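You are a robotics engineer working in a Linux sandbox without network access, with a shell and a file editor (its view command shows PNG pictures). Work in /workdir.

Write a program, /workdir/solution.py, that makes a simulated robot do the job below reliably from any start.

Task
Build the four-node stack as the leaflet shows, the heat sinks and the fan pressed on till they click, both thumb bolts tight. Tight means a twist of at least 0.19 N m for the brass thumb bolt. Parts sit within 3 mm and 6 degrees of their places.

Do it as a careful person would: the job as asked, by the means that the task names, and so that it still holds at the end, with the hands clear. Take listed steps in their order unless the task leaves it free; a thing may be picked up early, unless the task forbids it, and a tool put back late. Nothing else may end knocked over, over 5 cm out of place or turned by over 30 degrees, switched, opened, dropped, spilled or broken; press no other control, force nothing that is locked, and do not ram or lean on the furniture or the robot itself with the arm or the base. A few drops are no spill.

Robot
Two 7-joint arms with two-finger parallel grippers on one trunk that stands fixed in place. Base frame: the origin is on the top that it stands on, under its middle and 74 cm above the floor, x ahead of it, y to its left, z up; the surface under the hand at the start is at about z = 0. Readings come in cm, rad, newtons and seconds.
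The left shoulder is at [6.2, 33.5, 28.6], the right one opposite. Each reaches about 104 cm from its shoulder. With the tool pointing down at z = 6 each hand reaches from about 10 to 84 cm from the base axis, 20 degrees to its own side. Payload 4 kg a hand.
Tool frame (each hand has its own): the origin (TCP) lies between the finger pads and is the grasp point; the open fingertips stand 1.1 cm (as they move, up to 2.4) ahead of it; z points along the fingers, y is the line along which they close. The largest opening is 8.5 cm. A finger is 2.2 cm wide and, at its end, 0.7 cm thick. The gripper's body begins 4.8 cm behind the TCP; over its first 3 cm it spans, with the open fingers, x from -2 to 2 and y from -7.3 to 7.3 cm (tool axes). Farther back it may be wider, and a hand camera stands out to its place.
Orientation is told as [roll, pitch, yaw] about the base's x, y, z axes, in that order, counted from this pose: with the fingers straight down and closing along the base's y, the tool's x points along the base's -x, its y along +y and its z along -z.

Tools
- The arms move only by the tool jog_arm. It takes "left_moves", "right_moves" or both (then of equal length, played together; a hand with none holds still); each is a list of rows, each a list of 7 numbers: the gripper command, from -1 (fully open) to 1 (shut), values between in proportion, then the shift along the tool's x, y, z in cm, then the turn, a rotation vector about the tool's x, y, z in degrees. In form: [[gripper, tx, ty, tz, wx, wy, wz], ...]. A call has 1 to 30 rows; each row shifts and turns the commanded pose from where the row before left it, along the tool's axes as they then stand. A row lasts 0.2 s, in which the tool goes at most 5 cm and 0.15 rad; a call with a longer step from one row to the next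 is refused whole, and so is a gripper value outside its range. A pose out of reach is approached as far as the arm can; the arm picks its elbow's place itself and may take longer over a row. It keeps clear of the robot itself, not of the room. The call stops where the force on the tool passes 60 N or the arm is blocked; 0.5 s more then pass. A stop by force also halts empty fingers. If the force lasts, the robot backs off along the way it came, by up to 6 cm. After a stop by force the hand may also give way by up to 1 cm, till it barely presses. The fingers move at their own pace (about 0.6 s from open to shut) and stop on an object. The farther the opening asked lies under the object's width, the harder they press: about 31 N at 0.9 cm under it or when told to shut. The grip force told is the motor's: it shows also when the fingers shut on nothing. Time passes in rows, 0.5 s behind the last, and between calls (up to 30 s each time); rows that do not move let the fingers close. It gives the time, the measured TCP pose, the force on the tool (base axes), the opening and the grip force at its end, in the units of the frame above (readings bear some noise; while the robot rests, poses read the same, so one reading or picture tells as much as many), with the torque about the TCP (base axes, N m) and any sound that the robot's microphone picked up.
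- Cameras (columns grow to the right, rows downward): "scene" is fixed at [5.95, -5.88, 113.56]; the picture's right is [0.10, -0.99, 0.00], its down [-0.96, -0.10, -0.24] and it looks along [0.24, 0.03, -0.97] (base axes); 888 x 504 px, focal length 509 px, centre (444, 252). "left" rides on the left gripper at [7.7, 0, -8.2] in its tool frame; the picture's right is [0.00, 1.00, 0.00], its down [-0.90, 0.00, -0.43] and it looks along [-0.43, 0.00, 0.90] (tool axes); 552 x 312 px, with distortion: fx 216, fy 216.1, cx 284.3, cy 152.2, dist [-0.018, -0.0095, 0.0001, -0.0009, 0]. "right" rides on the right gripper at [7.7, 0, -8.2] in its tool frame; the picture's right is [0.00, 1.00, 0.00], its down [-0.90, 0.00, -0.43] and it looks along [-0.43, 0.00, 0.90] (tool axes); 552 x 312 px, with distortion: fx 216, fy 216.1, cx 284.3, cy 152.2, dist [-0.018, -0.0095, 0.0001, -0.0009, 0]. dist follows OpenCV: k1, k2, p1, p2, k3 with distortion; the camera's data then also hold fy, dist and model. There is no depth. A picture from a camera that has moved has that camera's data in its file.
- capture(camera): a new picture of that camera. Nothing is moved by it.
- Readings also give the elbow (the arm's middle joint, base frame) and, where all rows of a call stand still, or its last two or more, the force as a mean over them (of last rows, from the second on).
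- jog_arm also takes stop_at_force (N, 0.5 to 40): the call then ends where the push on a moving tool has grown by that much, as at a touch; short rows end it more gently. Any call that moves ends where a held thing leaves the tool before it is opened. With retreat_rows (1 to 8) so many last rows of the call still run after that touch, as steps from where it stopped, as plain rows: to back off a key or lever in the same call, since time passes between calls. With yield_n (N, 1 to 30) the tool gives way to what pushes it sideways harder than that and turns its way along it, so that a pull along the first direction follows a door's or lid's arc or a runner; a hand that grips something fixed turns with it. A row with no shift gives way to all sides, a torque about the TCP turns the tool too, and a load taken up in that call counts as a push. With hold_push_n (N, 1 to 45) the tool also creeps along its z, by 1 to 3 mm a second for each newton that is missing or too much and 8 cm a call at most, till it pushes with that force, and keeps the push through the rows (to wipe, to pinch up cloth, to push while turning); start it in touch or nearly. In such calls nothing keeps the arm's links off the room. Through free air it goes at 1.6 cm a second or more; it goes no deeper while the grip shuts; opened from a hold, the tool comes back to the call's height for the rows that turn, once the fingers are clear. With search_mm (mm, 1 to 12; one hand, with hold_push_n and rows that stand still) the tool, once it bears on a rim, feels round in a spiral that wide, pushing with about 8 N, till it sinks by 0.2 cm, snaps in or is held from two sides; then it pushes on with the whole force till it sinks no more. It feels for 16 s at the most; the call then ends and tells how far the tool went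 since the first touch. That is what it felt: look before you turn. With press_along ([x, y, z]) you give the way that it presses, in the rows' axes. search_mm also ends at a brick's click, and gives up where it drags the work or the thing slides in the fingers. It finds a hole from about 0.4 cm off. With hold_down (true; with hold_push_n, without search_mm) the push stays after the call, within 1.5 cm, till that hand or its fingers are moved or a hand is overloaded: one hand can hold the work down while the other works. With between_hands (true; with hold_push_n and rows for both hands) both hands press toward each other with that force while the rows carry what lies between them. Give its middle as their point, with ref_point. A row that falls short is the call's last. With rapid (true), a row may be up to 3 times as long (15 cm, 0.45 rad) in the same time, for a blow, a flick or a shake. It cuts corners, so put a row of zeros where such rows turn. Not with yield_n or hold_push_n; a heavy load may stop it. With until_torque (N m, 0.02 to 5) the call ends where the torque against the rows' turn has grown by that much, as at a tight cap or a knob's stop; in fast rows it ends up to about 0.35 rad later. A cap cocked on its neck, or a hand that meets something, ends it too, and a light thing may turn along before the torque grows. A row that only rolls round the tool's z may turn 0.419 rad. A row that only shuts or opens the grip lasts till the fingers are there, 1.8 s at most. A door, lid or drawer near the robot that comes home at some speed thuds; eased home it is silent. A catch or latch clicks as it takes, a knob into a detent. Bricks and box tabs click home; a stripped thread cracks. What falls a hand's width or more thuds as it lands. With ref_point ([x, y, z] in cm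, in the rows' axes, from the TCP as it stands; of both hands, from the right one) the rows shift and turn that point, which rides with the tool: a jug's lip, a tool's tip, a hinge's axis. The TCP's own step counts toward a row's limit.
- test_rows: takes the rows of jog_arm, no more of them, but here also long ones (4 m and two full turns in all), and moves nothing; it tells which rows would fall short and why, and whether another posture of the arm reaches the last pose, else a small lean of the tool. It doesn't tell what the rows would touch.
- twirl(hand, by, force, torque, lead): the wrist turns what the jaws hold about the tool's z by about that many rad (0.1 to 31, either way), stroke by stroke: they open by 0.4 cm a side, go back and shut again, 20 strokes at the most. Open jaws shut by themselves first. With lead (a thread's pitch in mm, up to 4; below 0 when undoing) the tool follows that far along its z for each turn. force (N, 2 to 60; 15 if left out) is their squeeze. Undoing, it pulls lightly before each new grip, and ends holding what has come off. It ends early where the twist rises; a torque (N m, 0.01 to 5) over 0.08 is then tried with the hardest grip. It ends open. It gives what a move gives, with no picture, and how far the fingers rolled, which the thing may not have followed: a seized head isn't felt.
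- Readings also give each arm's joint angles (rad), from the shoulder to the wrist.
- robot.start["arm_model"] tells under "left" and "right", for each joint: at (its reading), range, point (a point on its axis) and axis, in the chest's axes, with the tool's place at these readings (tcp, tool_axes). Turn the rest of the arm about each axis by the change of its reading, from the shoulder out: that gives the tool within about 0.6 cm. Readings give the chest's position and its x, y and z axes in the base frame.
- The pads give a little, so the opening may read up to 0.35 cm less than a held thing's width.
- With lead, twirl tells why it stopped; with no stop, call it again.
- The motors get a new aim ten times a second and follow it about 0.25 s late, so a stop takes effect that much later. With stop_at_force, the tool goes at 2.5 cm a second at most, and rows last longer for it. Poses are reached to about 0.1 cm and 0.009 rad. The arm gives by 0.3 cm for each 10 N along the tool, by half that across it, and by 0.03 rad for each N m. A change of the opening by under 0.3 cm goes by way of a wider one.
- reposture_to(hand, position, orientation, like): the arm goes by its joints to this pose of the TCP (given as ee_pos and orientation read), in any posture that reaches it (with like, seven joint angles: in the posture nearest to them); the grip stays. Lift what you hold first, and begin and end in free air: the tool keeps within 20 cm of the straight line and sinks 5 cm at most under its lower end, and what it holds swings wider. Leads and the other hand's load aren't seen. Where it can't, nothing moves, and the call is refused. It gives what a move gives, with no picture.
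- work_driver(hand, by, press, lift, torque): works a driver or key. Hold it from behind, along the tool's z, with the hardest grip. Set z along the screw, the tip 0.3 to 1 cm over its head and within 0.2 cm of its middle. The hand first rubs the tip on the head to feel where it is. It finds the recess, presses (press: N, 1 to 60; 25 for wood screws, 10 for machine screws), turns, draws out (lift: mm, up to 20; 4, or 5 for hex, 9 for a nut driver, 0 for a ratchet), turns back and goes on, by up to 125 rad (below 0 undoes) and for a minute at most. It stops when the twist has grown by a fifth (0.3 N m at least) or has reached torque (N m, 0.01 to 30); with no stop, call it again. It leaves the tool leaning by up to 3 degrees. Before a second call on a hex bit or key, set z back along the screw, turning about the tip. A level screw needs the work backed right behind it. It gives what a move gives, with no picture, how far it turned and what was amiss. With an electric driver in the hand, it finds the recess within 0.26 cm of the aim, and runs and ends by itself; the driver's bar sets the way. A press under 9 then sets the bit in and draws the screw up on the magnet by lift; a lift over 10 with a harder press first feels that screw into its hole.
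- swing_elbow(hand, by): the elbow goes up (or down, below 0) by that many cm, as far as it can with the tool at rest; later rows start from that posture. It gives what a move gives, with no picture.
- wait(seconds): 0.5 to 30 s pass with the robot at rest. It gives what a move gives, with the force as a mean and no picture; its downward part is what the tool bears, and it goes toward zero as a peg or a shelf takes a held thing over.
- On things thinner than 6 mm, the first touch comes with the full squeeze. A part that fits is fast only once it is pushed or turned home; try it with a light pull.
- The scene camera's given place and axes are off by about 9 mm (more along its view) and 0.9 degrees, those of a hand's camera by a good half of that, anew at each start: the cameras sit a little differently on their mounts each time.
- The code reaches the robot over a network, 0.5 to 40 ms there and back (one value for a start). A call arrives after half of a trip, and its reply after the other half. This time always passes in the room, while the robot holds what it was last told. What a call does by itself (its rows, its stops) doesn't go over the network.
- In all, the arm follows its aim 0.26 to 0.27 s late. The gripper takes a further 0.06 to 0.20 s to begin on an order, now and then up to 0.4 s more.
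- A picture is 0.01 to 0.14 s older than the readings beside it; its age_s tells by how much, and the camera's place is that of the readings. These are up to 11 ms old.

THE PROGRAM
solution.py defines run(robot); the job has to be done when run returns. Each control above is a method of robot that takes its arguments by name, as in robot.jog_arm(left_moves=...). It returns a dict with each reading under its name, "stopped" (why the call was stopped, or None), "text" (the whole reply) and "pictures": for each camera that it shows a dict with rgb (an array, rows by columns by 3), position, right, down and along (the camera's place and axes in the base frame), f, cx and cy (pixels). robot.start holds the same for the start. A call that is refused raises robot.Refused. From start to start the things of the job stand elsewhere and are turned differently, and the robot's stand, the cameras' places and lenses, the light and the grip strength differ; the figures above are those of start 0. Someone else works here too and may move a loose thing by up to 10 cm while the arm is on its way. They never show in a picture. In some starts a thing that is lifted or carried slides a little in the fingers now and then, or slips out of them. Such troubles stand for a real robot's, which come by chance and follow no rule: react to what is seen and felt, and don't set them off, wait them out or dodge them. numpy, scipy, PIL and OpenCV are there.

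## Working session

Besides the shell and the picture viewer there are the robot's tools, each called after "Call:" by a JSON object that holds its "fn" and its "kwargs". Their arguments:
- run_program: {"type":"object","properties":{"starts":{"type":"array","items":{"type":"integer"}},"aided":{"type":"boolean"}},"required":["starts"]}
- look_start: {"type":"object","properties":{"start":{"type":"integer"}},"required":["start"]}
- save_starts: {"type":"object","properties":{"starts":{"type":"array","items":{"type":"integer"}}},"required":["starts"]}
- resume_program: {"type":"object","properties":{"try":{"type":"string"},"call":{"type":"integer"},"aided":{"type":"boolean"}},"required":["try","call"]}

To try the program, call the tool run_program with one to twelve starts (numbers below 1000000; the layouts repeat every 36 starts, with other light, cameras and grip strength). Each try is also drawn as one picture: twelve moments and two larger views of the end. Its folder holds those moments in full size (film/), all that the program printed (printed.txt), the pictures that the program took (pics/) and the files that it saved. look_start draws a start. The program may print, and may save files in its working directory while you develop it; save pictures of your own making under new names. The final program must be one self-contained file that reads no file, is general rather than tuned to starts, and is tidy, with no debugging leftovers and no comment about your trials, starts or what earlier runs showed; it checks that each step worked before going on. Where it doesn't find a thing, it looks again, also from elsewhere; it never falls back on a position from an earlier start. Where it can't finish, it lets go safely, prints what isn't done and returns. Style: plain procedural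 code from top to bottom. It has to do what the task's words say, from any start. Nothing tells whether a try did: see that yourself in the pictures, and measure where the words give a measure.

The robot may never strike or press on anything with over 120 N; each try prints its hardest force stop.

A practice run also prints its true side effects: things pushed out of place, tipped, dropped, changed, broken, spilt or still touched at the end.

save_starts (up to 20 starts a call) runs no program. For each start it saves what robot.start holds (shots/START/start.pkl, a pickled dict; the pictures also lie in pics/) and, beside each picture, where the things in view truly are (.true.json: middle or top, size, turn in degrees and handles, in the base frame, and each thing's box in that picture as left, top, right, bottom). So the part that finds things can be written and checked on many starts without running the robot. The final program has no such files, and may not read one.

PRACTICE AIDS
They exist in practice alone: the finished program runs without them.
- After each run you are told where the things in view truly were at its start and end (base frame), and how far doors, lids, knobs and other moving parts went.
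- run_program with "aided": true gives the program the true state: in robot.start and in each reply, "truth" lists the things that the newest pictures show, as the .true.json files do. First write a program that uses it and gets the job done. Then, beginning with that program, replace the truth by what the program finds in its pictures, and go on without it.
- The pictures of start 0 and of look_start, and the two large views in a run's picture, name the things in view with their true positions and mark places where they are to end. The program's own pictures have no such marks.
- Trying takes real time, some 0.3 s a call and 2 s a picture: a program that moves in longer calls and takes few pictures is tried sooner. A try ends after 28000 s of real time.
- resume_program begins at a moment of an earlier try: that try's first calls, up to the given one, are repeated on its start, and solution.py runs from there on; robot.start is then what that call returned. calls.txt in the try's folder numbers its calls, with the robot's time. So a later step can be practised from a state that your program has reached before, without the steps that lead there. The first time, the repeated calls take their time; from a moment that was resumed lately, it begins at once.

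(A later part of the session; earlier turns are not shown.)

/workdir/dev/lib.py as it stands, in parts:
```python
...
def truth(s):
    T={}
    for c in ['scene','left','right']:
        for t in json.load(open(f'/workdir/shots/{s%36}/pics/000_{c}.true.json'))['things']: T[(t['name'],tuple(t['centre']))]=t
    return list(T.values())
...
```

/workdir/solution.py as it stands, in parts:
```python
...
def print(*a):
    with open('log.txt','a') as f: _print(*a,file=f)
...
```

```bash
cd /workdir && cat src/00_head.py src/10_geometry.py src/30_arm.py
```

```text
"""Builds the four-node stack: per deck a board, a drive and a heat sink, then roof, fan and bolts.

Lengths are in cm and poses are 4 x 4 matrices in the base frame. A part's own frame has x to
its right, y to its back and its origin in the middle of its underside.
"""
import cv2
import numpy as np
from scipy.optimize import least_squares
from scipy.sparse.csgraph import dijkstra
from scipy.spatial.transform import Rotation

HANDS = ("left", "right")
TOOL_DOWN = np.diag([-1.0, 1.0, -1.0])

STATE = {}    # the robot, its latest reply and where the walls are
ARMS = {}     # per hand: kinematics, commanded pose, opening, camera mount and load
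MODELS = {}   # per kind of thing: its shape and what it looks like
THINGS = []   # everything that has been found on the bench
RANDOM = np.random.default_rng(0)


# ---------------------------------------------------------------- geometry

def turns(axis, angles):
    """Rotation matrices about the x (0), y (1) or z (2) axis."""
    angles = np.asarray(angles, float)
    i, j = (axis + 1) % 3, (axis + 2) % 3
    matrix = np.zeros(angles.shape + (3, 3))
    matrix[..., axis, axis] = 1
    matrix[..., i, i] = matrix[..., j, j] = np.cos(angles)
    matrix[..., j, i] = np.sin(angles)
    matrix[..., i, j] = -np.sin(angles)
    return matrix


def pose_of(position, rotation):
    pose = np.eye(4)
    pose[:3, :3] = rotation
    pose[:3, 3] = position
    return pose


def shift(x, y, z):
    return pose_of([x, y, z], np.eye(3))


def turn(axis, degrees):
    return pose_of([0, 0, 0], turns(axis, np.radians(degrees)))


def nudge(step):
    """The pose for a shift and a rotation vector."""
    return pose_of(step[:3], Rotation.from_rotvec(step[3:]).as_matrix())


def inverse(pose):
    return np.linalg.inv(pose)


def apply(pose, points):
    return np.asarray(points, float) @ pose[:3, :3].T + pose[:3, 3]


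def unit(vectors):
    return vectors / np.maximum(np.linalg.norm(vectors, axis=-1, keepdims=True), 1e-9)


def step_between(first, second):
    """Shift and rotation vector from one pose to another, in the axes of the first."""
    change = inverse(first) @ second
    return np.r_[change[:3, 3], Rotation.from_matrix(change[:3, :3]).as_rotvec()]


def distance(first, second):
    return np.linalg.norm(first[:3, 3] - second[:3, 3])


def solids_of(boxes, pose=np.eye(4), radius=0.0):
    """Boxes (low corner, high corner) as solids: rows of centre, axes, half sizes and rounding."""
    boxes = np.array(boxes, float)
    solids = np.zeros((len(boxes), 16))
    solids[:, :3] = apply(pose, (boxes[:, :3] + boxes[:, 3:6]) / 2)
    solids[:, 3:12] = pose[:3, :3].ravel()
    solids[:, 12:15] = (boxes[:, 3:6] - boxes[:, :3]) / 2
    solids[:, 15] = radius
    return solids


def axes_of(solids):
    return solids[..., 3:12].reshape(solids.shape[:-1] + (3, 3))


def placed(solids, poses):
    """One copy of the solids for each pose."""
    poses = np.reshape(poses, (-1, 4, 4))
    copies = np.repeat(solids[None], len(poses), axis=0)
    copies[..., :3] = solids[:, :3] @ poses[:, :3, :3].transpose(0, 2, 1) + poses[:, None, :3, 3]
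    copies[..., 3:12] = (poses[:, None, :3, :3] @ axes_of(solids)).reshape(len(poses), len(solids), 9)
    return copies


def extents(solids):
    return np.einsum("...ij,...j->...i", abs(axes_of(solids)), solids[..., 12:15]) + solids[..., 15:]


def gaps(first, second):
    """Lower bound of the gap within each pair of solids, by separating axes."""
    back = axes_of(first).transpose(0, 2, 1)
    rotation = back @ axes_of(second)
    size = abs(rotation)
    offset = np.einsum("nij,nj->ni", back, second[:, :3] - first[:, :3])
    a, b = first[:, 12:15], second[:, 12:15]
    faces_a = abs(offset) - a - np.einsum("nij,nj->ni", size, b)
    faces_b = abs(np.einsum("ni,nij->nj", offset, rotation)) - b - np.einsum("ni,nij->nj", a, size)
    p, q = [1, 2, 0], [2, 0, 1]
    across = abs(offset[:, q, None] * rotation[:, p] - offset[:, p, None] * rotation[:, q])
    across -= a[:, p, None] * size[:, q] + a[:, q, None] * size[:, p]
    across -= b[:, None, p] * size[:, :, q] + b[:, None, q] * size[:, :, p]
    across = np.where(size < 0.999, across / np.sqrt(np.maximum(1 - size ** 2, 1e-3)), -99)
    gap = np.maximum(np.maximum(faces_a, faces_b).max(axis=1), across.max(axis=(1, 2)))
    return gap - first[:, 15] - second[:, 15]


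def clearance(groups, obstacles, enough=3.0):
    """For each group of solids, its smallest gap to the obstacles, up to `enough`."""
    result = np.full(len(groups), float(enough))
    if not len(groups) or not len(obstacles):
        return result
    reach, size = extents(groups) + enough, extents(obstacles)
    low, high = groups[..., :3] - reach, groups[..., :3] + reach
    near = ((obstacles[:, :3] + size > low.min(axis=(0, 1))) & (obstacles[:, :3] - size < high.max(axis=(0, 1))))
    obstacles, size = obstacles[near.all(axis=1)], size[near.all(axis=1)]
    for first in range(0, len(groups), 100):
        part = slice(first, first + 100)
        close = True
        for axis in range(3):
            close = close & (high[part, :, None, axis] > obstacles[:, axis] - size[:, axis])
            close = close & (low[part, :, None, axis] < obstacles[:, axis] + size[:, axis])
        group, solid, obstacle = np.nonzero(close)
        np.minimum.at(result, first + group, gaps(groups[first + group, solid], obstacles[obstacle]))
    return result


def ray_depths(origins, directions, solids):
    """Where each ray enters each solid, in lengths of its direction; infinite if it misses."""
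    axes = axes_of(solids)
    enter, leave = -np.inf, np.inf
    for k in range(3):
        start = np.reshape(origins, (-1, 3)) @ axes[:, :, k].T - (solids[:, :3] * axes[:, :, k]).sum(axis=1)
        rate = directions @ axes[:, :, k].T + 1e-12
        half = (solids[:, 12 + k] + solids[:, 15] - 0.004) / abs(rate)
        enter, leave = np.maximum(enter, -start / rate - half), np.minimum(leave, -start / rate + half)
    return np.where((leave > enter) & (leave > 0), enter, np.inf)


def hidden(points, eyes, solids):
    """Whether a solid stands between each point and the eye."""
    return (ray_depths(points, eyes - points, solids) < 1).any(axis=1)


# ---------------------------------------------------------------- the arms

def call(name, **arguments):
    """Runs a control of the robot and keeps its readings."""
    STATE["reply"] = getattr(STATE["robot"], name)(**arguments)
    return STATE["reply"]


def reading(hand, name):
    return np.array(STATE["reply"][f"{hand}_{name}"], float)


def tool_pose(hand):
    rotation = Rotation.from_euler("xyz", reading(hand, "orientation")).as_matrix()
    return pose_of(reading(hand, "ee_pos"), rotation @ TOOL_DOWN)


def other(hand):
    return HANDS[hand == "left"]


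def learn_arm(hand):
    """Turns the given arm model back to its zero posture, in which the arm points straight up."""
    start = STATE["robot"].start
    model = start["arm_model"][hand]
    points, axes = np.array(model["point"] + [model["tcp"]]), unit(np.array(model["axis"]))
    tool = np.array(model["tool_axes"]).T
    for i in range(6, -1, -1):
        back = Rotation.from_rotvec(-axes[i] * model["at"][i]).as_matrix()
        points[i + 1:] = points[i] + (points[i + 1:] - points[i]) @ back.T
        axes[i + 1:] = axes[i + 1:] @ back.T
        tool = back @ tool
    ARMS[hand] = {"points": points + start["chest position"], "signs": np.sign(axes.sum(axis=1)),
                  "tool": np.round(tool), "limits": np.array(model["range"])[:, 1], "aim": tool_pose(hand),
                  "grip": -1.0, "load": None, "mount": np.eye(4), "offsets": []}


def link_poses(hand, joints):
    """Poses of the seven links and of the tool, for each row of joint angles."""
    arm = ARMS[hand]
    angles = np.reshape(joints, (-1, 7)) * arm["signs"]
    poses = np.tile(np.eye(4), (len(angles), 8, 1, 1))
    rotation, position = np.eye(3), arm["points"][0]
    for i in range(7):
        rotation = rotation @ turns(1 if i % 2 else 2, angles[:, i])
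        poses[:, i, :3, :3], poses[:, i, :3, 3] = rotation, position
        position = position + rotation @ (arm["points"][i + 1] - arm["points"][i])
    poses[:, 7, :3, :3], poses[:, 7, :3, 3] = rotation @ arm["tool"], position
    return poses


def solve_joints(hand, poses, swing):
    """Joint angles for each tool pose with the third joint at `swing`, and whether they are usable."""
    arm = ARMS[hand]
    points, poses = arm["points"], np.reshape(poses, (-1, 4, 4))
    upper, fore = points[3, 2] - points[1, 2], points[5, 2] - points[3, 2]
    out, back = points[2, 1] - points[0, 1], points[5, 1] - points[2, 1]
    wrist = poses[:, :3, 3] - poses[:, :3, 2] * (points[7, 2] - points[5, 2]) - [*points[0, :2], points[1, 2]]
    third = np.full(len(poses), float(swing))
    a, b = 2 * upper * fore, 2 * out * fore * np.sin(swing)
    rest = (wrist ** 2).sum(axis=1) - upper ** 2 - fore ** 2 - out ** 2 - back ** 2 - 2 * out * back * np.cos(swing)
    fourth = np.arctan2(b, a) + np.arccos(np.clip(rest / np.hypot(a, b), -1, 1))
    local = np.c_[fore * np.sin(fourth), back + 0 * fourth, fore * np.cos(fourth)] @ turns(2, swing).T + [0, out, upper]
    ahead = np.sqrt(np.maximum(wrist[:, 0] ** 2 + wrist[:, 1] ** 2 - local[:, 1] ** 2, 0))
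    first = np.arctan2(wrist[:, 1], wrist[:, 0]) - np.arctan2(local[:, 1], ahead)
    second = np.arctan2(ahead, wrist[:, 2]) - np.arctan2(local[:, 0], local[:, 2])
    forearm = turns(2, first) @ turns(1, second) @ turns(2, third) @ turns(1, fourth)
    bend = forearm.transpose(0, 2, 1) @ poses[:, :3, :3] @ arm["tool"].T
    side = np.where(abs(np.arctan2(bend[:, 1, 2], bend[:, 0, 2])) < 2.3, 1, -1)
    joints = np.c_[first, second, third, fourth, np.arctan2(side * bend[:, 1, 2], side * bend[:, 0, 2]),
                   side * np.arccos(np.clip(bend[:, 2, 2], -1, 1)),
                   np.arctan2(side * bend[:, 2, 1], -side * bend[:, 2, 0])] * arm["signs"]
    usable = (abs(joints) < arm["limits"] - [0.3, 0.2, 0.2, 0.05, 0.2, 0.06, 0.15]).all(axis=1)
    return joints, usable & (fourth > 0.35) & (ahead > 8) & (abs(joints[:, 5]) > 0.2)


def finger_reach(opening):
    """How far the fingertips stand ahead of the TCP at this opening."""
    return np.sqrt(5.75 ** 2 - (opening / 2 - 0.55) ** 2) - 3.32


def finger_solids(narrow, wide):
    """The room that the two fingers take between two openings, in the tool frame."""
    tip = max(finger_reach(narrow), finger_reach(wide))
    boxes = [[-1.1, narrow / 2, tip - 1.4, 1.1, wide / 2 + 0.8, tip],
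             [-1.1, narrow / 2, tip - 3.7, 1.1, wide / 2 + 1.05, tip - 1.4]]
    return np.vstack([solids_of(boxes), solids_of(boxes, turn(2, 180))])


def hand_solids(opening):
    """The gripper without its fingers, with cameras and wrist, in the tool frame."""
    tip, side = finger_reach(opening), opening / 2
    wide = max(side + 3.1, 6.7)
    links = [[-2, side - 0.1, tip - 5.4, 2, side + 1.6, tip - 3.6], [-1.4, side, tip - 5.9, 1.4, side + 3.1, tip - 4.4]]
    body = [[-2, -4, -10.3, 2, 4, -4.8], [-2, -wide, -9.3, 2, wide, -5.2], [-2, -side - 4, -5.5, 2, side + 4, tip - 5.9],
            [-5.8, -2, -12, -3, 2, -8.3], [6.4, -2.1, -11.5, 10, 2.1, -8.0], [3, -1, -12.6, 7, 1, -10.2],
            [3, -4.6, -17, 7.7, 4.6, -13.6]]
    return np.vstack([solids_of(links), solids_of(links, turn(2, 180)), solids_of(body),
                      solids_of([[0, 0, -31, 0, 0, -12.5]], radius=3.9)])


def link_solids(poses):
    """Upper arm, elbow, forearm and wrist as capsules, for each set of link poses."""
    capsules = ((2, [0, 0, -12, 0, 0, 21], 5.5), (3, [0, -3, 0, 0, 3, 0], 4.8),
                (4, [0, 0, -21, 0, 0, 6], 4.8), (5, [0, -2.5, 0, 0, 2.5, 0], 3.9))
    return np.hstack([placed(solids_of([box], radius=radius), poses[:, link]) for link, box, radius in capsules])


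def robot_solids(hand, with_other=True):
    """What this arm has to avoid of the robot: the columns, the mast and the other arm."""
    solids = [solids_of([[-10, -4.5, 0, 5, 4.5, 13]]), solids_of([[-9, 0, 0, -1, 0, 100]], radius=2.5)]
    for arm in ARMS.values():
        x, y, top = *arm["points"][0, :2], arm["points"][1, 2]
        solids += [solids_of([[x, y, 0, x, y, top]], radius=4.8), solids_of([[x, y, top - 4, x, y, top]], radius=7)]
    if with_other:
        poses = link_poses(other(hand), reading(other(hand), "joint angles"))
        tool = np.vstack([hand_solids(8.5), finger_solids(0, 8.5)])
        solids += [link_solids(poses)[0], placed(tool, poses[:, 7])[0]]
    solids = np.vstack(solids)
    solids[:, 15] += 1.0
    return solids


def wall_solids():
    return solids_of([[-60, STATE["side wall"] - 30, -9, 120, STATE["side wall"], 150],
                      [STATE["back wall"], -150, -9, STATE["back wall"] + 30, 150, 150]])


def thing_solids(things, shape="hull"):
    return np.vstack([np.zeros((0, 16))] + [placed(MODELS[t["kind"]][shape], t["pose"])[0] for t in things])


def standing(*apart):
    """The things that no hand holds, apart from those named."""
    apart += tuple(arm["load"] for arm in ARMS.values())
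    return [thing for thing in THINGS if not any(thing is one for one in apart)]


def travel_clearance(hand, joints, with_other=True):
    """The free space around the arm, its hand and its load, for each row of joint angles."""
    load, opening = ARMS[hand]["load"], float(reading(hand, "opening"))
    tool = [hand_solids(opening), finger_solids(opening, opening)]
    if load:
        tool.append(placed(MODELS[load["kind"]]["hull"], load["in hand"])[0])
    poses = link_poses(hand, joints)
    links = link_solids(poses)
    links[..., 15] += 0.5
    room = np.vstack([wall_solids(), solids_of([[-9, -150, -9, 120, 150, 0]]), thing_solids(standing()),
                      robot_solids(hand, with_other)])
    return clearance(np.hstack([links, placed(np.vstack(tool), poses[:, 7])]), room)


def postures(hand, *lines):
    """For lists of tool poses, postures that reach all of a line with the links clear, and which exist."""
    room = np.vstack([wall_solids(), robot_solids(hand, False),
                      thing_solids([thing for thing in THINGS if "leaflet" in thing["kind"]])])
    lines = np.reshape(lines, (len(lines), -1, 4, 4))
    best, found = np.zeros(lines.shape[:2] + (7,)), np.zeros(lines.shape[1], bool)
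    for swing in (0, 0.3, -0.3, 0.6, -0.6):
        wanted = np.flatnonzero(~found)
        joints, usable = map(np.array, zip(*[solve_joints(hand, poses[wanted], swing) for poses in lines]))
        good = usable.all(axis=0) & (abs(joints - joints[0]).max(axis=(0, 2)) < 0.9)
        for row in joints:
            good[good] = clearance(link_solids(link_poses(hand, row[good])), room) > 1.2
        best[:, wanted[good]] = joints[:, good]
        found[wanted[good]] = True
    return best, found


def sweep(hand, start, end):
    """Postures along a move by the joints, about 2 cm apart at the hand."""
    ends = link_poses(hand, [start, end])[:, 7]
    count = 3 + int(distance(*ends) / 2 + abs(end - start).max() * 7)
    return np.linspace(start, end, count)


def find_route(hand, start, goal, spare):
    """The shortest clear chain of joint moves through raised and `spare` random postures, or None."""
    ends = link_poses(hand, [start, goal])[:, 7]
    nodes = [start, goal]
    for joints, pose in zip((start, goal), ends):
        raised = [shift(0, 0, rise) @ pose for rise in (3, 7, 12, 18, 26)]
        raised += [pose @ shift(0, 0, -back) for back in (6, 14)]
        for _ in range(spare):
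            away = shift(*RANDOM.uniform([-18, -18, 0], [12, 18, 28]))
            raised.append(away @ pose @ nudge(np.r_[0, 0, 0, RANDOM.normal(0, [0.2, 0.2, 0.7])]))
        found, usable = solve_joints(hand, raised, joints[2] * ARMS[hand]["signs"][2])
        nodes += list(found[usable])
    nodes += [np.r_[node[:6], roll] for node in nodes[:16] for roll in (start[6], goal[6])]
    nodes = np.array(nodes)
    free = travel_clearance(hand, nodes)
    keep = np.r_[True, True, free[2:] > min(1.5, free[:2].min())]
    nodes, free = nodes[keep], np.minimum(free[keep] - 0.25, 1.8)
    change = abs(nodes[:, None] - nodes)
    cost = change.max(axis=2) + 0.3 * change[..., :6].sum(axis=2) + 0.3
    checked = set()
    for _ in range(60 + 10 * spare):
        before = dijkstra(cost, indices=0, return_predecessors=True)[1]
        if before[1] < 0:
            break
        route = [1]
        while route[0]:
            route.insert(0, before[route[0]])
        for a, b in zip(route, route[1:]):
            if (a, b) not in checked:
                checked.add((a, b))
                path = sweep(hand, nodes[a], nodes[b])
                steps = np.arange(len(path))
                needed = np.minimum(np.minimum(free[a] + 0.1 * steps, free[b] + 0.1 * steps[::-1]), 1.8)
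                if (travel_clearance(hand, path) < needed).any():
                    cost[a, b] = cost[b, a] = np.inf
                    break
        else:
            return nodes[route]
    return None


def reposture(hand, start, end):
    """One move by the joints, in halves where the tool would stray far from a straight line."""
    path = link_poses(hand, sweep(hand, start, end))[:, 7]
    points = path[:, :3, 3]
    bulge = np.linalg.norm(points - np.linspace(points[0], points[-1], len(points)), axis=1).max()
    if bulge > 10 or points[:, 2].min() < points[[0, -1], 2].min() - 3:
        return reposture(hand, start, (start + end) / 2) and reposture(hand, (start + end) / 2, end)
    orientation = Rotation.from_matrix(path[-1, :3, :3] @ TOOL_DOWN).as_euler("xyz")
    try:
        reply = call("reposture_to", hand=hand, position=points[-1].tolist(), orientation=orientation.tolist(),
                     like=end.tolist())
    except STATE["robot"].Refused:
        return False
    arrived = not reply["stopped"] and distance(tool_pose(hand), path[-1]) < 1
    ARMS[hand]["aim"] = path[-1] if arrived else tool_pose(hand)
    return arrived


def follow_route(hand, goal):
    """Moves the arm to a posture around everything known; tells whether it got there."""
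    for spare in (0, 12, 40):
        start = reading(hand, "joint angles")
        if abs(goal - start).max() < 0.01:
            return True
        route = find_route(hand, start, goal, spare)
        if route is not None and all(reposture(hand, a, b) for a, b in zip(route, route[1:])):
            return True
        if load_lost(hand):
            break
    return False


def park(hand):
    """Folds an arm up above its own column, turned away from the work as far as the wall allows."""
    if tool_pose(hand)[2, 3] > 48:
        return
    outward = 1 if hand == "left" else -1
    roll = reading(hand, "joint angles")[6]
    options = np.array([[outward * bearing * ARMS[hand]["signs"][0], -0.25, 0, 1.35, 0, 1.75, last]
                        for last in (roll, 0) for bearing in (0.3, 0, -0.2)])
    follow_route(hand, options[np.argmax(travel_clearance(hand, options))])


def travel(hand, goal):
    park(other(hand))
    return follow_route(hand, goal)


def jog(hand, rows, **options):
    rows = [[ARMS[hand]["grip"], *map(float, row)] for row in rows]
    return call("jog_arm", **{f"{hand}_moves": rows}, **options)


def move_line(hand, goal, pace=2.0, **options):
    """Moves the tool straight to a pose, `pace` cm a row; tells whether it went all the way."""
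    arm = ARMS[hand]
    start, step = arm["aim"], step_between(arm["aim"], goal)
    count = int(np.clip(np.ceil(max(np.linalg.norm(step[:3]) / pace, np.linalg.norm(step[3:]) / 0.08)), 1, 30))
    rows = [np.r_[Rotation.from_rotvec(-step[3:] * i / count).apply(step[:3]), np.degrees(step[3:])] / count
            for i in range(count)]
    reply = jog(hand, rows, **options)
    short = bool(reply["stopped"]) or "out of reach" in reply["text"]
    done = step_between(start, tool_pose(hand))[:3] @ step[:3] / max(step[:3] @ step[:3], 1e-9)
    arm["aim"] = start @ nudge(step * np.clip(done, 0, 1)) if short else goal
    return not short


def set_opening(hand, opening):
    ARMS[hand]["grip"] = float(np.clip(1 - opening / 4.25, -1, 1))
    jog(hand, np.zeros((1, 6)))
    return float(reading(hand, "opening"))


def load_lost(hand):
    """Whether the fingers have closed past the thing that they should hold."""
    load = ARMS[hand]["load"]
    return bool(load) and reading(hand, "opening") < load["width"] - 0.45
```

```bash
cd /workdir && cat src/40_camera.py dev/trace.py dev/e5.py dev/lib.py dev/ba.py
```

```text
# ---------------------------------------------------------------- pictures

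def make_view(hand, picture):
    """A hand camera's picture with its geometry and the pixels that the robot does not cover."""
    given = pose_of(picture["position"], Rotation.from_matrix(
        np.array([picture["right"], picture["down"], picture["along"]]).T).as_matrix())
    offsets = ARMS[hand]["offsets"]
    offsets.append(step_between(given, tool_pose(hand)))
    view = {"hand": hand, "rgb": np.array(picture["rgb"], np.uint8), "given": given,
            "tool": given @ nudge(np.mean(offsets, axis=0)), "opening": float(reading(hand, "opening")),
            "focal": np.array([picture["f"], picture.get("fy", picture["f"])]),
            "centre": np.array([picture["cx"], picture["cy"]]) - 0.5,
            "lens": np.array(picture.get("dist", np.zeros(5)), float), "robot": robot_solids(hand)}
    return view


def camera_pose(view):
    return view["given"] @ ARMS[view["hand"]]["mount"]


def to_pixels(view, local):
    """Pixels of points given in the camera's frame; far outside the picture for those it can't see."""
    depth = np.maximum(local[..., 2], 1e-3)
    x, y = local[..., 0] / depth, local[..., 1] / depth
    k1, k2, p1, p2, k3 = view["lens"]
    square = np.minimum(x * x + y * y, 2.6)
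    scale = 1 + square * (k1 + square * (k2 + square * k3)) + 2 * np.clip(p1 * y + p2 * x, -0.01, 0.01)
    return np.stack([x * scale + p2 * square, y * scale + p1 * square], axis=-1) * view["focal"] + view["centre"]


def project(view, points):
    return to_pixels(view, apply(inverse(camera_pose(view)), points))


def to_rays(view, pixels):
    """Directions of pixels in the camera's frame."""
    flat = ((np.reshape(pixels, (-1, 2)) - view["centre"]) / view["focal"]).reshape(-1, 1, 2)
    return unit(np.c_[cv2.undistortPoints(flat, np.eye(3), view["lens"])[:, 0], np.ones(len(flat))])


def sample(image, pixels, method=cv2.INTER_LINEAR):
    """The image's values at a table of pixels; zero outside of it."""
    return cv2.remap(image, np.clip(pixels, -9, 9999).astype(np.float32), None, method)


def open_pixels(view):
    """1 where the picture shows the bench and not the gripper, an arm or a leaflet."""
    if "open" not in view:
        height, width = view["rgb"].shape[:2]
        grid = np.dstack(np.meshgrid(np.arange(1, width, 3), np.arange(1, height, 3)))
        camera = camera_pose(view)
        gripper = np.vstack([finger_solids(view["opening"], view["opening"]), hand_solids(view["opening"])[:7]])
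        robot = view["robot"].copy()
        robot[:, 15] = np.maximum(robot[:, 15] - 1.8, 0)
        solids = np.vstack([placed(gripper, view["tool"])[0], robot])
        rays = to_rays(view, grid) @ camera[:3, :3].T
        covered = np.isfinite(ray_depths(camera[:3, 3], rays, solids)).any(axis=1)
        for thing in THINGS:
            if "leaflet" in thing["kind"]:
                depth = ray_depths(camera[:3, 3], rays, thing_solids([thing])).min(axis=1)
                covered |= np.isfinite(depth) & (camera[2, 3] + np.minimum(depth, 999) * rays[:, 2] > 2.5)
        mask = cv2.resize((~covered).reshape(grid.shape[:2]).astype(np.uint8), (width, height),
                          interpolation=cv2.INTER_NEAREST)
        view["open"] = cv2.erode(mask, np.ones((5, 5)), borderType=cv2.BORDER_CONSTANT, borderValue=0)
    return view["open"]


def take_view(hand):
    """Lets the arm settle and takes a picture."""
    call("wait", seconds=0.5)
    return make_view(hand, STATE["robot"].capture(camera=hand)["pictures"][hand])


def look_at(hand, point, ranges, unlike=(), slant=0.35):
    """Takes a picture of a point from one of the given ranges, from another side than the views named."""
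    camera = inverse(nudge(np.mean(ARMS[hand]["offsets"], axis=0)))
    poses, cost = [], []
    for rank, reach in enumerate(ranges):
        spot = apply(camera, unit(np.array([0, -0.2, 1])) * reach)
        for yaw in range(0, 360, 20):
            for pitch, roll in ((0, 0), (18, 0), (-15, 0), (0, 18), (0, -18), (35, 0), (-30, 0), (15, 32), (15, -32)):
                rotation = (turn(2, yaw) @ turn(1, pitch) @ turn(0, roll))[:3, :3] @ TOOL_DOWN
                poses.append(pose_of(point - rotation @ spot, rotation))
                cost.append(0.5 * rank + 0.01 * np.hypot(pitch, roll))
    poses = np.array(poses)
    joints, found = postures(hand, poses)
    joints, cameras, cost = joints[0, found], poses[found] @ camera, np.array(cost)[found]
    sights = unit(cameras[:, :3, 3] - point)
    cost += 3 * abs(np.arccos(sights[:, 2]) - slant) + 0.6 * abs(joints - reading(hand, "joint angles")).max(axis=1)
    for view in unlike:
        earlier = camera_pose(view)
        cost += 8 * np.maximum(0.55 - np.linalg.norm(sights - unit(earlier[:3, 3] - point), axis=1), 0)
        cost += 1.2 * np.maximum(cameras[:, :3, 0] @ earlier[:3, 0], 0)
    screens = np.vstack([thing_solids(standing()), robot_solids(hand, False)])
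    screens = screens[screens[:, 2] + extents(screens)[:, 2] > point[2] + 3]
    for corner in ([2, 0, 1], [-2, 0, 1], [0, 2, 1], [0, -2, 1]):
        cost += hidden(np.tile(point + corner, (len(cost), 1)), cameras[:, :3, 3], screens)
    order = np.argsort(cost)
    for first in range(0, len(order), 40):
        batch = joints[order[first:first + 40]]
        for goal in batch[travel_clearance(hand, batch, False) > 1.8][:2]:
            if travel(hand, goal):
                return take_view(hand)
            if load_lost(hand):
                return None
    return None


def wall_foot(views, axis, lines, along):
    """Of lines across the bench, listed from the wall inward, the one where the wall's warm colour ends."""
    points = np.zeros((len(lines), len(along), 3))
    points[..., axis], points[..., 1 - axis] = lines[:, None], along
    falls, weights = np.zeros(len(lines) - 8), np.zeros(len(lines) - 8)
    for view in views:
        pixels = project(view, points)
        colour = sample(view["rgb"].astype(np.float32), pixels)
        warmth = (colour[..., 0] - colour[..., 2]) / (colour.sum(axis=2) + 20)
        seen = sample(open_pixels(view), pixels, cv2.INTER_NEAREST) > 0
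        seen = seen[:-8] & seen[8:]
        falls += (np.clip(warmth[:-8] - warmth[8:], -0.12, 0.12) * seen).sum(axis=1)
        weights += seen.sum(axis=1)
    fall = np.convolve(falls / (weights + 0.2 * len(along)), np.hanning(11) / 5, "same")
    first = np.argmax(fall > 0.6 * fall.max())
    return lines[4 + first + np.argmax(fall[first:first + 10])]


def find_walls(views):
    """The bench stands in a corner: finds the wall to its right and the one behind it."""
    side = wall_foot(views, 1, np.arange(-115, ARMS["right"]["points"][0, 1] - 5, 0.25), np.arange(10, 65, 0.5))
    STATE["side wall"] = side
    STATE["back wall"] = wall_foot(views, 0, np.arange(95, 60, -0.25), side + np.arange(1, 18, 0.25))


def survey(spots):
    """Pictures of the given spots of the bench, each from two sides, by the arm that stands better to it."""
    views = []
    for hand in HANDS[::-1]:
        mine = [np.array([x, y, 0.0]) for x, y, hands in spots if hand in hands]
        first = [look_at(hand, spot, (31, 37, 44)) for spot in mine]
        second = [look_at(hand, spot, (31, 37, 44), [view] if view else [])
                  for spot, view in zip(mine[::-1], first[::-1])]
        views += [view for view in first + second if view]
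    return views


def bench_spots():
    """Spots that cover the work place, with the hands that look at each."""
    spots = ((60, 12, "right"), (40, 14, "right"), (17, 16, "right"), (36, 38, "right"),
             (22, 48, "left"), (18, 68, "left"), (40, 66, "left"), (57, 74, "left"))
    return [(x, STATE["side wall"] + y, hand) for x, y, hand in spots]


# ---- development tracing
import pickle as _pk, time as _tm, traceback as _tb
_T0=_tm.time(); _N={'calls':0,'view':0}
def LOG(*a):
    with open('log.txt','a') as f:
        with np.printoptions(precision=2,suppress=True,linewidth=250): print(f"[{_N['calls']} {STATE.get('reply',{}).get('time_s',0):.0f}s r{_tm.time()-_T0:.0f} c{_tm.process_time():.0f}]",*a,file=f)
class _Spy:
    def __init__(s,r): s.r=r; s.start=r.start; s.Refused=r.Refused
    def __getattr__(s,n):
        def f(**k):
            try: r=getattr(s.r,n)(**k)
            except s.Refused as e: LOG('REFUSED',n,str(e)[:200],k.get('position'),k.get('like')); raise
            _N['calls']+=1
            if n not in('capture','wait','test_rows'):
                h=k.get('hand') or ('left' if 'left_moves' in k else 'right')
                ex=[l[:230] for l in r['text'].split('\n') if not l.startswith(('left_','right_','time_s','chest','left joints','right joints'))]
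                ex=['TOUCH' if 'as much as was asked' in e else e for e in ex]
                dq=f" dq={abs(np.array(k['like'])-r[h+'_joint angles']).max():.2f}" if 'like' in k else ''
                LOG('  .',n[:5],h[0],np.array(r[h+'_ee_pos']),np.degrees(r[h+'_orientation']).round(1),'F',np.array(r[h+'_ft_force']),'o',r[h+'_opening'],dq,{a:b for a,b in k.items() if a not in('hand','position','orientation','like','left_moves','right_moves')} or '',*ex)
            return r
        return f
_mv=make_view
def make_view(hand,picture):
    v=_mv(hand,picture); v['id']=_N['view']; _N['view']+=1
    _pk.dump({'view':v,'arms':ARMS,'things':THINGS,'state':{k:(x if k!='reply' else {a:b for a,b in x.items() if a!='pictures'}) for k,x in STATE.items() if k not in('robot','views')},'calls':_N['calls']},open(f"v{v['id']:03d}.pkl",'wb'))
    LOG('  view',v['id'],hand); return v
_run=run
def run(robot):
    try: _run(_Spy(robot))
    except Exception: LOG('CRASH',_tb.format_exc()); raise
    finally: LOG('END')


def run(robot):
    STATE.update(robot=robot, reply=robot.start)
    for hand in HANDS:
        learn_arm(hand)
    views=[make_view(h,robot.start['pictures'][h]) for h in HANDS]
    find_walls(views)
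    MODELS['leaflet']={'hull':solids_of([[53,STATE['side wall']+20,0,80,100,14],[58,STATE['side wall']+20,0,80,100,28],[45,STATE['side wall'],0,80,STATE['side wall']+20,17]])}
    THINGS.append({'kind':'leaflet','pose':np.eye(4)})
    LOG(STATE['side wall'],STATE['back wall'])
    survey(bench_spots())
import glob,pickle,json,sys,time,os
for _f in sorted(glob.glob('/workdir/src/*.py')): exec(compile(open(_f).read(),_f,'exec'))
np.set_printoptions(precision=2,suppress=True,linewidth=220)
def LOG(*a): pass
class Fake: pass
def start_of(s):
    r=Fake();r.start=pickle.load(open(f'/workdir/shots/{s}/start.pkl','rb'));STATE.clear();THINGS.clear();STATE.update(robot=r,reply=r.start)
    for h in HANDS: learn_arm(h)
    return [make_view(h,r.start['pictures'][h]) for h in HANDS]
def truth(s):
    T={}
    for c in ['scene','left','right']:
        for t in json.load(open(f'/workdir/shots/{s%36}/pics/000_{c}.true.json'))['things']: T[(t['name'],tuple(t['centre']))]=t
    return list(T.values())
def rundir(r): return glob.glob(f'/workdir/runs/{int(r):03d}_*')[0]
def loadv(r,i,state=True):
    d=pickle.load(open(f'{rundir(r)}/v{i:03d}.pkl','rb'))
    if state:
        ARMS.clear();ARMS.update(d['arms']);THINGS[:]=d['things'];STATE.clear();STATE.update(d['state'])
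    return d['view']
def nviews(r): return len(glob.glob(rundir(r)+'/v*.pkl'))
def save(n,im): cv2.imwrite('/workdir/viz/'+n,im[...,::-1] if im.ndim==3 else im)
def tile(ims,n):
    ims=list(ims)
    while len(ims)%n: ims.append(ims[0]*0)
    return np.vstack([np.hstack(ims[i:i+n]) for i in range(0,len(ims),n)])
import sys,glob,os; sys.path.insert(0,'dev')
from geo import *
from scipy.spatial.transform import Rotation as Rot
from scipy.optimize import least_squares
np.set_printoptions(precision=3,suppress=True,linewidth=200)
def loadall(run,hand):
    out={}
    for f in glob.glob(f'runs/{run}/snap_*.pkl'):
        c=pickle.load(open(f,'rb'))
        c['cx']-=.5;c['cy']-=.5
        if c['cam']==hand: out[os.path.basename(f)[5:-4]]=c
    return dict(sorted(out.items(),key=lambda kv:kv[1]['last']['time_s']))
def corr(c,x):
    C=np.array([c['right'],c['down'],c['along']]).T
    d=dict(c);d['position']=c['position']+C@x[:3];C=C@Rot.from_rotvec(x[3:6]).as_matrix()
    d['right'],d['down'],d['along']=C.T
    if len(x)>6:
        d['f']=c['f']+x[6];d['fy']=c['fy']+x[6];d['cx']=c['cx']+x[7];d['cy']=c['cy']+x[8];d['dist']=c['dist']+[x[9],0,0,0,0]
    return d
def rays(c,uv):
    K=np.array([[c['f'],0,c['cx']],[0,c['fy'],c['cy']],[0,0,1.]])
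    p=cv2.undistortPoints(uv.reshape(-1,1,2).astype(float),K,np.array(c['dist'],float))[:,0]
    r=p[:,:1]*c['right']+p[:,1:]*c['down']+c['along'];return r/np.linalg.norm(r,axis=1)[:,None]
def epi(a,b,ua,ub):
    ra,rb=rays(a,ua),rays(b,ub);t=b['position']-a['position']
    n=np.cross(ra,rb);nn=np.linalg.norm(n,axis=1)
    gap=n@t/nn
    sa=np.einsum('ij,ij->i',np.cross(t,rb),n)/nn**2;sb=np.einsum('ij,ij->i',np.cross(t,ra),n)/nn**2
    return gap/np.hypot(sa,sb)*216,a['position']+ra*sa[:,None],sa
if __name__=='__main__':
  for hand in ('left','right'):
    V=list(loadall(sys.argv[1],hand).values())
    sift=cv2.SIFT_create(contrastThreshold=0.02,enable_precise_upscale=True)
    F=[]
    for c in V:
        k,d=sift.detectAndCompute(cv2.cvtColor(c['rgb'],cv2.COLOR_RGB2GRAY),None)
        ok=np.array([p.size<7 for p in k])
        F.append((np.array([p.pt for p in k])[ok],d[ok]))
    M=[]
    for i in range(len(V)):
        for j in range(i):
            if np.linalg.norm(V[i]['position']-V[j]['position'])<3: continue
            m=[a for a,b in cv2.BFMatcher().knnMatch(F[i][1],F[j][1],k=2) if a.distance<0.65*b.distance]
            if len(m)<5: continue
            ua=F[i][0][[a.queryIdx for a in m]];ub=F[j][0][[a.trainIdx for a in m]]
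            e,P,s=epi(V[i],V[j],ua,ub);ok=(abs(e)<12)&(P[:,2]>-2)&(s>10)&(s<60)&(np.linalg.norm(ua-ub,axis=1)>3)
            if ok.sum()>4: M.append((i,j,ua[ok],ub[ok]))
    def res(x):
        W=[corr(c,x) for c in V]
        return np.concatenate([epi(W[i],W[j],a,b)[0] for i,j,a,b in M])
    for n in (10,6):
        x=np.zeros(n)
        for fs in (2,.3): 
            r=least_squares(res,x,loss='cauchy',f_scale=fs,x_scale='jac');x=r.x
        e=res(x);print(hand,len(e),x[:3],np.degrees(x[3:6]),x[6:],'med',np.median(abs(e)),np.median(abs(res(x*0))),'sd',np.sqrt(np.diag(np.linalg.inv(r.jac.T@r.jac)))*.25)
    np.save(f'runs/{sys.argv[1]}/cal_{hand}.npy',x)
```

View /workdir/start0/pics/000_left.png

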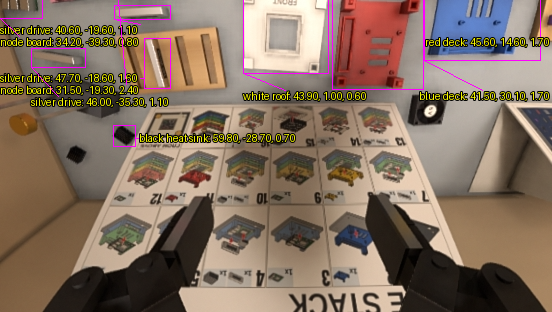

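View /workdir/start0/pics/000_scene.png

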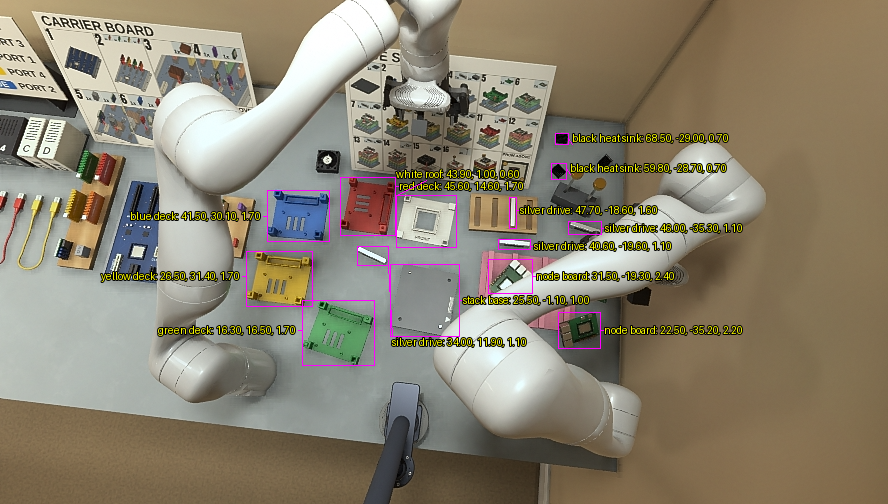

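```bash
cd /workdir && cat src/*.py dev/e5.py dev/trace.py > solution.py && ls viz | head -80 && python -c "
exec(open('dev/lib.py').read())
for s in (0,):
    for t in truth(s): print(t)
"
```

```text
a.jpg
b.jpg
l.jpg
leaf.png
m0.jpg
m1.jpg
m2.jpg
m3.jpg
m4.jpg
m5.jpg
{'name': 'stack base', 'centre': [25.5, -1.1, 1.0], 'size': [14.0, 12.8, 2.0], 'yaw': -4.0, 'tilt': 0, 'foot_top_z': [0.0, 2.1], 'box': [428, 11, 544, 115]}
{'name': 'blue deck', 'centre': [41.5, 30.1, 1.7], 'size': [12.0, 10.4, 3.4], 'yaw': -88.0, 'tilt': 0, 'foot_top_z': [0.0, 3.5], 'box': [548, 130, 584, 184]}
{'name': 'node board', 'centre': [16.6, -17.8, 0.8], 'size': [8.6, 5.6, 1.7], 'yaw': -35.0, 'tilt': 0, 'foot_top_z': [0.0, 1.7], 'box': [357, -33, 429, 39]}
{'name': 'silver drive', 'centre': [34.0, 11.9, 1.1], 'size': [7.0, 1.1, 2.2], 'yaw': 71.0, 'tilt': 0, 'foot_top_z': [0.0, 2.2], 'box': [512, 109, 551, 130]}
{'name': 'green deck', 'centre': [16.3, 16.5, 1.7], 'size': [12.0, 10.4, 3.4], 'yaw': -101.0, 'tilt': 0, 'foot_top_z': [0.0, 3.5], 'box': [539, -17, 578, 53]}
{'name': 'node board', 'centre': [22.5, -35.2, 2.2], 'size': [8.6, 5.6, 1.7], 'yaw': 114.0, 'tilt': 31, 'foot_top_z': [0.0, 4.3], 'box': [242, 11, 307, 74]}
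{'name': 'silver drive', 'centre': [40.6, -19.6, 1.1], 'size': [7.0, 1.1, 2.2], 'yaw': -90.0, 'tilt': 0, 'foot_top_z': [0.0, 2.2], 'box': [339, 147, 379, 157]}
{'name': 'yellow deck', 'centre': [26.5, 31.4, 1.7], 'size': [12.0, 10.4, 3.4], 'yaw': -90.0, 'tilt': 0, 'foot_top_z': [0.0, 3.5]}
{'name': 'node board', 'centre': [34.2, -39.3, 0.8], 'size': [8.6, 5.6, 1.7], 'yaw': -12.0, 'tilt': 0, 'foot_top_z': [0.0, 1.7], 'box': [232, 89, 271, 144]}
{'name': 'silver drive', 'centre': [47.7, -18.6, 1.6], 'size': [7.0, 1.1, 2.2], 'yaw': 3.0, 'tilt': 0, 'foot_top_z': [0.5, 2.7], 'box': [353, 169, 365, 203]}
{'name': 'red deck', 'centre': [45.6, 14.6, 1.7], 'size': [12.0, 10.4, 3.4], 'yaw': 179.0, 'tilt': 0, 'foot_top_z': [0.0, 3.5], 'box': [479, 145, 561, 205]}
{'name': 'node board', 'centre': [31.5, -19.3, 2.4], 'size': [8.6, 5.6, 1.7], 'yaw': -37.0, 'tilt': 0, 'foot_top_z': [1.6, 3.3], 'box': [339, 71, 401, 136]}
{'name': 'silver drive', 'centre': [46.0, -35.3, 1.1], 'size': [7.0, 1.1, 2.2], 'yaw': -102.0, 'tilt': 0, 'foot_top_z': [0.0, 2.2], 'box': [255, 169, 292, 185]}
{'name': 'white roof', 'centre': [43.9, 1.0, 0.6], 'size': [12.0, 10.4, 1.1], 'yaw': -94.0, 'tilt': 0, 'foot_top_z': [0.0, 1.1], 'box': [418, 139, 498, 192]}
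{'name': 'black heat sink', 'centre': [59.8, -28.7, 0.7], 'size': [2.8, 2.2, 1.3], 'yaw': 47.0, 'tilt': 0, 'foot_top_z': [0.0, 1.3], 'box': [297, 224, 312, 235]}
{'name': 'black heat sink', 'centre': [68.5, -29.0, 0.7], 'size': [2.8, 2.2, 1.3], 'yaw': -88.0, 'tilt': 0, 'foot_top_z': [0.0, 1.3], 'box': [296, 249, 305, 260]}
```

Call:
{"fn": "run_program", "kwargs": {"starts": [0,2,10,19]}}

```text
start 0: the program ran to its end; ended at 0 s after 0 calls; force stops 0; side effects: none; picture: runs/008_start0/film.png
truly, at the start (base frame, cm): stack base middle [25.5, -1.1, 1.0], turned -4.0 degrees; blue deck middle [41.5, 30.1, 1.7], turned -88.0 degrees; node board middle [16.6, -17.8, 0.8], turned -35.0 degrees; silver drive middle [34.0, 11.9, 1.1], turned 71.0 degrees; green deck middle [16.3, 16.5, 1.7], turned -101.0 degrees; node board middle [22.5, -35.2, 2.2], turned 114.0 degrees; silver drive middle [40.6, -19.6, 1.1], turned -90.0 degrees; yellow deck middle [26.5, 31.4, 1.7], turned -90.0 degrees; node board middle [34.2, -39.3, 0.8], turned -12.0 degrees; silver drive middle [47.7, -18.6, 1.6], turned 3.0 degrees; red deck middle [45.6, 14.6, 1.7], turned 179.0 degrees; node board middle [31.5, -19.3, 2.4], turned -37.0 degrees; silver drive middle [46.0, -35.3, 1.1], turned -102.0 degrees; white roof middle [43.9, 1.0, 0.6], turned -94.0 degrees; black heat sink middle [59.8, -28.7, 0.7], turned 47.0 degrees; black heat sink middle [68.5, -29.0, 0.7], turned -88.0 degrees
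truly, at the end (base frame, cm): stack base middle [25.5, -1.1, 1.0], turned -4.0 degrees; blue deck middle [41.5, 30.1, 1.7], turned -88.0 degrees; node board middle [16.6, -17.8, 0.8], turned -35.0 degrees; silver drive middle [34.0, 11.9, 1.1], turned 71.0 degrees; green deck middle [16.3, 16.5, 1.7], turned -101.0 degrees; node board middle [22.5, -35.2, 2.2], turned 114.0 degrees; silver drive middle [40.6, -19.6, 1.1], turned -90.0 degrees; yellow deck middle [26.5, 31.4, 1.7], turned -90.0 degrees; node board middle [34.2, -39.3, 0.8], turned -12.0 degrees; silver drive middle [47.7, -18.6, 1.6], turned 3.0 degrees; red deck middle [45.6, 14.6, 1.7], turned 179.0 degrees; node board middle [31.5, -19.3, 2.4], turned -37.0 degrees; silver drive middle [46.0, -35.3, 1.1], turned -102.0 degrees; white roof middle [43.9, 1.0, 0.6], turned -94.0 degrees; black heat sink middle [59.8, -28.7, 0.7], turned 47.0 degrees; black heat sink middle [68.5, -29.0, 0.7], turned -88.0 degrees

start 2: the program ran to its end; ended at 0 s after 0 calls; force stops 0; side effects: none; picture: runs/008_start2/film.png
truly, at the start (base frame, cm): stack base middle [20.9, -45.0, 1.0], turned -104.0 degrees; blue deck middle [34.5, -12.2, 1.7], turned -90.0 degrees; node board middle [18.1, -64.4, 2.4], turned -89.0 degrees; silver drive middle [32.5, -48.0, 1.1], turned 91.0 degrees; green deck middle [23.6, -28.7, 1.7], turned -89.0 degrees; node board middle [19.5, -81.5, 1.8], turned 87.0 degrees; silver drive middle [64.7, -76.5, 1.1], turned -124.0 degrees; yellow deck middle [7.2, -13.3, 1.7], turned -28.0 degrees; node board middle [30.9, -61.9, 2.4], turned 77.0 degrees; silver drive middle [36.4, -87.2, 1.1], turned -3.0 degrees; red deck middle [38.0, -30.5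, 1.7], turned -89.0 degrees; node board middle [37.4, -79.2, 2.3], turned 136.0 degrees; silver drive middle [41.3, -64.1, 1.6], turned -176.0 degrees; white roof middle [40.1, -46.2, 0.6], turned -93.0 degrees; black heat sink middle [26.8, -86.0, 0.7], turned 36.0 degrees; black heat sink middle [41.0, -79.0, 0.7], turned -146.0 degrees
truly, at the end (base frame, cm): stack base middle [20.9, -45.0, 1.0], turned -104.0 degrees; blue deck middle [34.5, -12.2, 1.7], turned -90.0 degrees; node board middle [18.1, -64.4, 2.4], turned -89.0 degrees; silver drive middle [32.5, -48.0, 1.1], turned 91.0 degrees; green deck middle [23.6, -28.7, 1.7], turned -89.0 degrees; node board middle [19.5, -81.5, 1.8], turned 87.0 degrees; silver drive middle [64.7, -76.5, 1.1], turned -124.0 degrees; yellow deck middle [7.2, -13.3, 1.7], turned -28.0 degrees; node board middle [30.9, -61.9, 2.4], turned 77.0 degrees; silver drive middle [36.4, -87.2, 1.1], turned -3.0 degrees; red deck middle [38.0, -30.5, 1.7], turned -89.0 degrees; node board middle [37.4, -79.2, 2.3], turned 136.0 degrees; silver drive middle [41.3, -64.1, 1.6], turned -176.0 degrees; white roof middle [40.1, -46.2, 0.6], turned -93.0 degrees; black heat sink middle [26.8, -86.0, 0.7], turned 36.0 degrees; black heat sink middle [41.0, -79.0, 0.7], turned -146.0 degrees

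start 10: the program ran to its end; ended at 0 s after 0 calls; force stops 0; side effects: none; picture: runs/008_start10/film.png
truly, at the start (base frame, cm): stack base middle [25.5, -28.8, 1.0], turned -86.0 degrees; blue deck middle [40.3, 2.2, 1.7], turned -80.0 degrees; node board middle [13.5, -42.5, 2.0], turned -162.0 degrees; silver drive middle [46.3, -39.2, 1.6], turned 9.0 degrees; green deck middle [25.3, -12.9, 1.7], turned -94.0 degrees; node board middle [19.4, -55.9, 2.6], turned 31.0 degrees; silver drive middle [46.9, -43.2, 1.6], turned 9.0 degrees; yellow deck middle [13.8, 3.8, 1.7], turned -115.0 degrees; node board middle [27.7, -45.8, 2.4], turned 11.0 degrees; silver drive middle [47.6, -47.1, 1.6], turned 9.0 degrees; red deck middle [44.0, -13.2, 1.7], turned -91.0 degrees; node board middle [44.1, -64.8, 1.5], turned 126.0 degrees; silver drive middle [33.6, -69.5, 1.1], turned -12.0 degrees; white roof middle [44.3, -28.5, 0.6], turned -13.0 degrees; black heat sink middle [17.3, -68.4, 0.7], turned -133.0 degrees; black heat sink middle [38.0, -63.2, 0.7], turned -152.0 degrees
truly, at the end (base frame, cm): stack base middle [25.5, -28.8, 1.0], turned -86.0 degrees; blue deck middle [40.3, 2.2, 1.7], turned -80.0 degrees; node board middle [13.5, -42.5, 2.0], turned -162.0 degrees; silver drive middle [46.3, -39.2, 1.6], turned 9.0 degrees; green deck middle [25.3, -12.9, 1.7], turned -94.0 degrees; node board middle [19.4, -55.9, 2.6], turned 31.0 degrees; silver drive middle [46.9, -43.2, 1.6], turned 9.0 degrees; yellow deck middle [13.8, 3.8, 1.7], turned -115.0 degrees; node board middle [27.7, -45.8, 2.4], turned 11.0 degrees; silver drive middle [47.6, -47.1, 1.6], turned 9.0 degrees; red deck middle [44.0, -13.2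, 1.7], turned -91.0 degrees; node board middle [44.1, -64.8, 1.5], turned 126.0 degrees; silver drive middle [33.6, -69.5, 1.1], turned -12.0 degrees; white roof middle [44.3, -28.5, 0.6], turned -13.0 degrees; black heat sink middle [17.3, -68.4, 0.7], turned -133.0 degrees; black heat sink middle [38.0, -63.2, 0.7], turned -152.0 degrees

start 19: the program ran to its end; ended at 0 s after 0 calls; force stops 0; side effects: none; picture: runs/008_start19/film.png
truly, at the start (base frame, cm): stack base middle [20.4, -45.0, 1.0], turned -73.0 degrees; blue deck middle [31.1, -12.4, 1.7], turned -87.0 degrees; node board middle [17.2, -75.9, 2.4], turned 9.0 degrees; silver drive middle [41.2, -55.5, 1.6], turned 0.0 degrees; green deck middle [21.8, -28.5, 1.7], turned -92.0 degrees; node board middle [39.4, -75.2, 0.8], turned -27.0 degrees; silver drive middle [41.2, -59.5, 1.6], turned 0.0 degrees; yellow deck middle [2.2, -15.8, 1.7], turned -5.0 degrees; node board middle [6.6, -73.3, 2.2], turned -125.0 degrees; silver drive middle [59.1, -76.1, 1.1], turned -112.0 degrees; red deck middle [42.4, -26.7, 1.7], turned -91.0 degrees; node board middle [40.2, -43.8, 1.9], turned 102.0 degrees; silver drive middle [41.2, -67.5, 1.6], turned 0.0 degrees; white roof middle [38.6, -42.8, 0.6], turned -63.0 degrees; black heat sink middle [26.6, -86.4, 0.7], turned 39.0 degrees; black heat sink middle [55.4, -84.2, 0.7], turned -163.0 degrees
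truly, at the end (base frame, cm): stack base middle [20.4, -45.0, 1.0], turned -73.0 degrees; blue deck middle [31.1, -12.4, 1.7], turned -87.0 degrees; node board middle [17.2, -75.9, 2.4], turned 9.0 degrees; silver drive middle [41.2, -55.5, 1.6], turned 0.0 degrees; green deck middle [21.8, -28.5, 1.7], turned -92.0 degrees; node board middle [39.4, -75.2, 0.8], turned -27.0 degrees; silver drive middle [41.2, -59.5, 1.6], turned 0.0 degrees; yellow deck middle [2.2, -15.8, 1.7], turned -5.0 degrees; node board middle [6.6, -73.3, 2.2], turned -125.0 degrees; silver drive middle [59.1, -76.1, 1.1], turned -112.0 degrees; red deck middle [42.4, -26.7, 1.7], turned -91.0 degrees; node board middle [40.2, -43.8, 1.9], turned 102.0 degrees; silver drive middle [41.2, -67.5, 1.6], turned 0.0 degrees; white roof middle [38.6, -42.8, 0.6], turned -63.0 degrees; black heat sink middle [26.6, -86.4, 0.7], turned 39.0 degrees; black heat sink middle [55.4, -84.2, 0.7], turned -163.0 degrees
```

```bash
cd /workdir; ls runs; cat runs/008*/log.txt | cut -c1-200
```

```text
002_start1
004_start0
005_start0
006_start0
007_start0
008_start0
008_start10
008_start19
008_start2
[0 0s r0 c0]   view 0 left
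[0 0s r0 c0]   view 1 right
[0 0s r0 c0] -44.5 75.75
[0 0s r1 c1] END
[0 0s r0 c0]   view 0 left
[0 0s r0 c0]   view 1 right
[0 0s r0 c0] -74.5 71.0
[0 0s r1 c1] END
[0 0s r0 c0]   view 0 left
[0 0s r0 c0]   view 1 right
[0 0s r0 c0] -91.25 86.0
[0 0s r1 c1] END
[0 0s r0 c0]   view 0 left
[0 0s r0 c0]   view 1 right
[0 0s r0 c0] -89.5 74.5
[0 0s r0 c1] END
```

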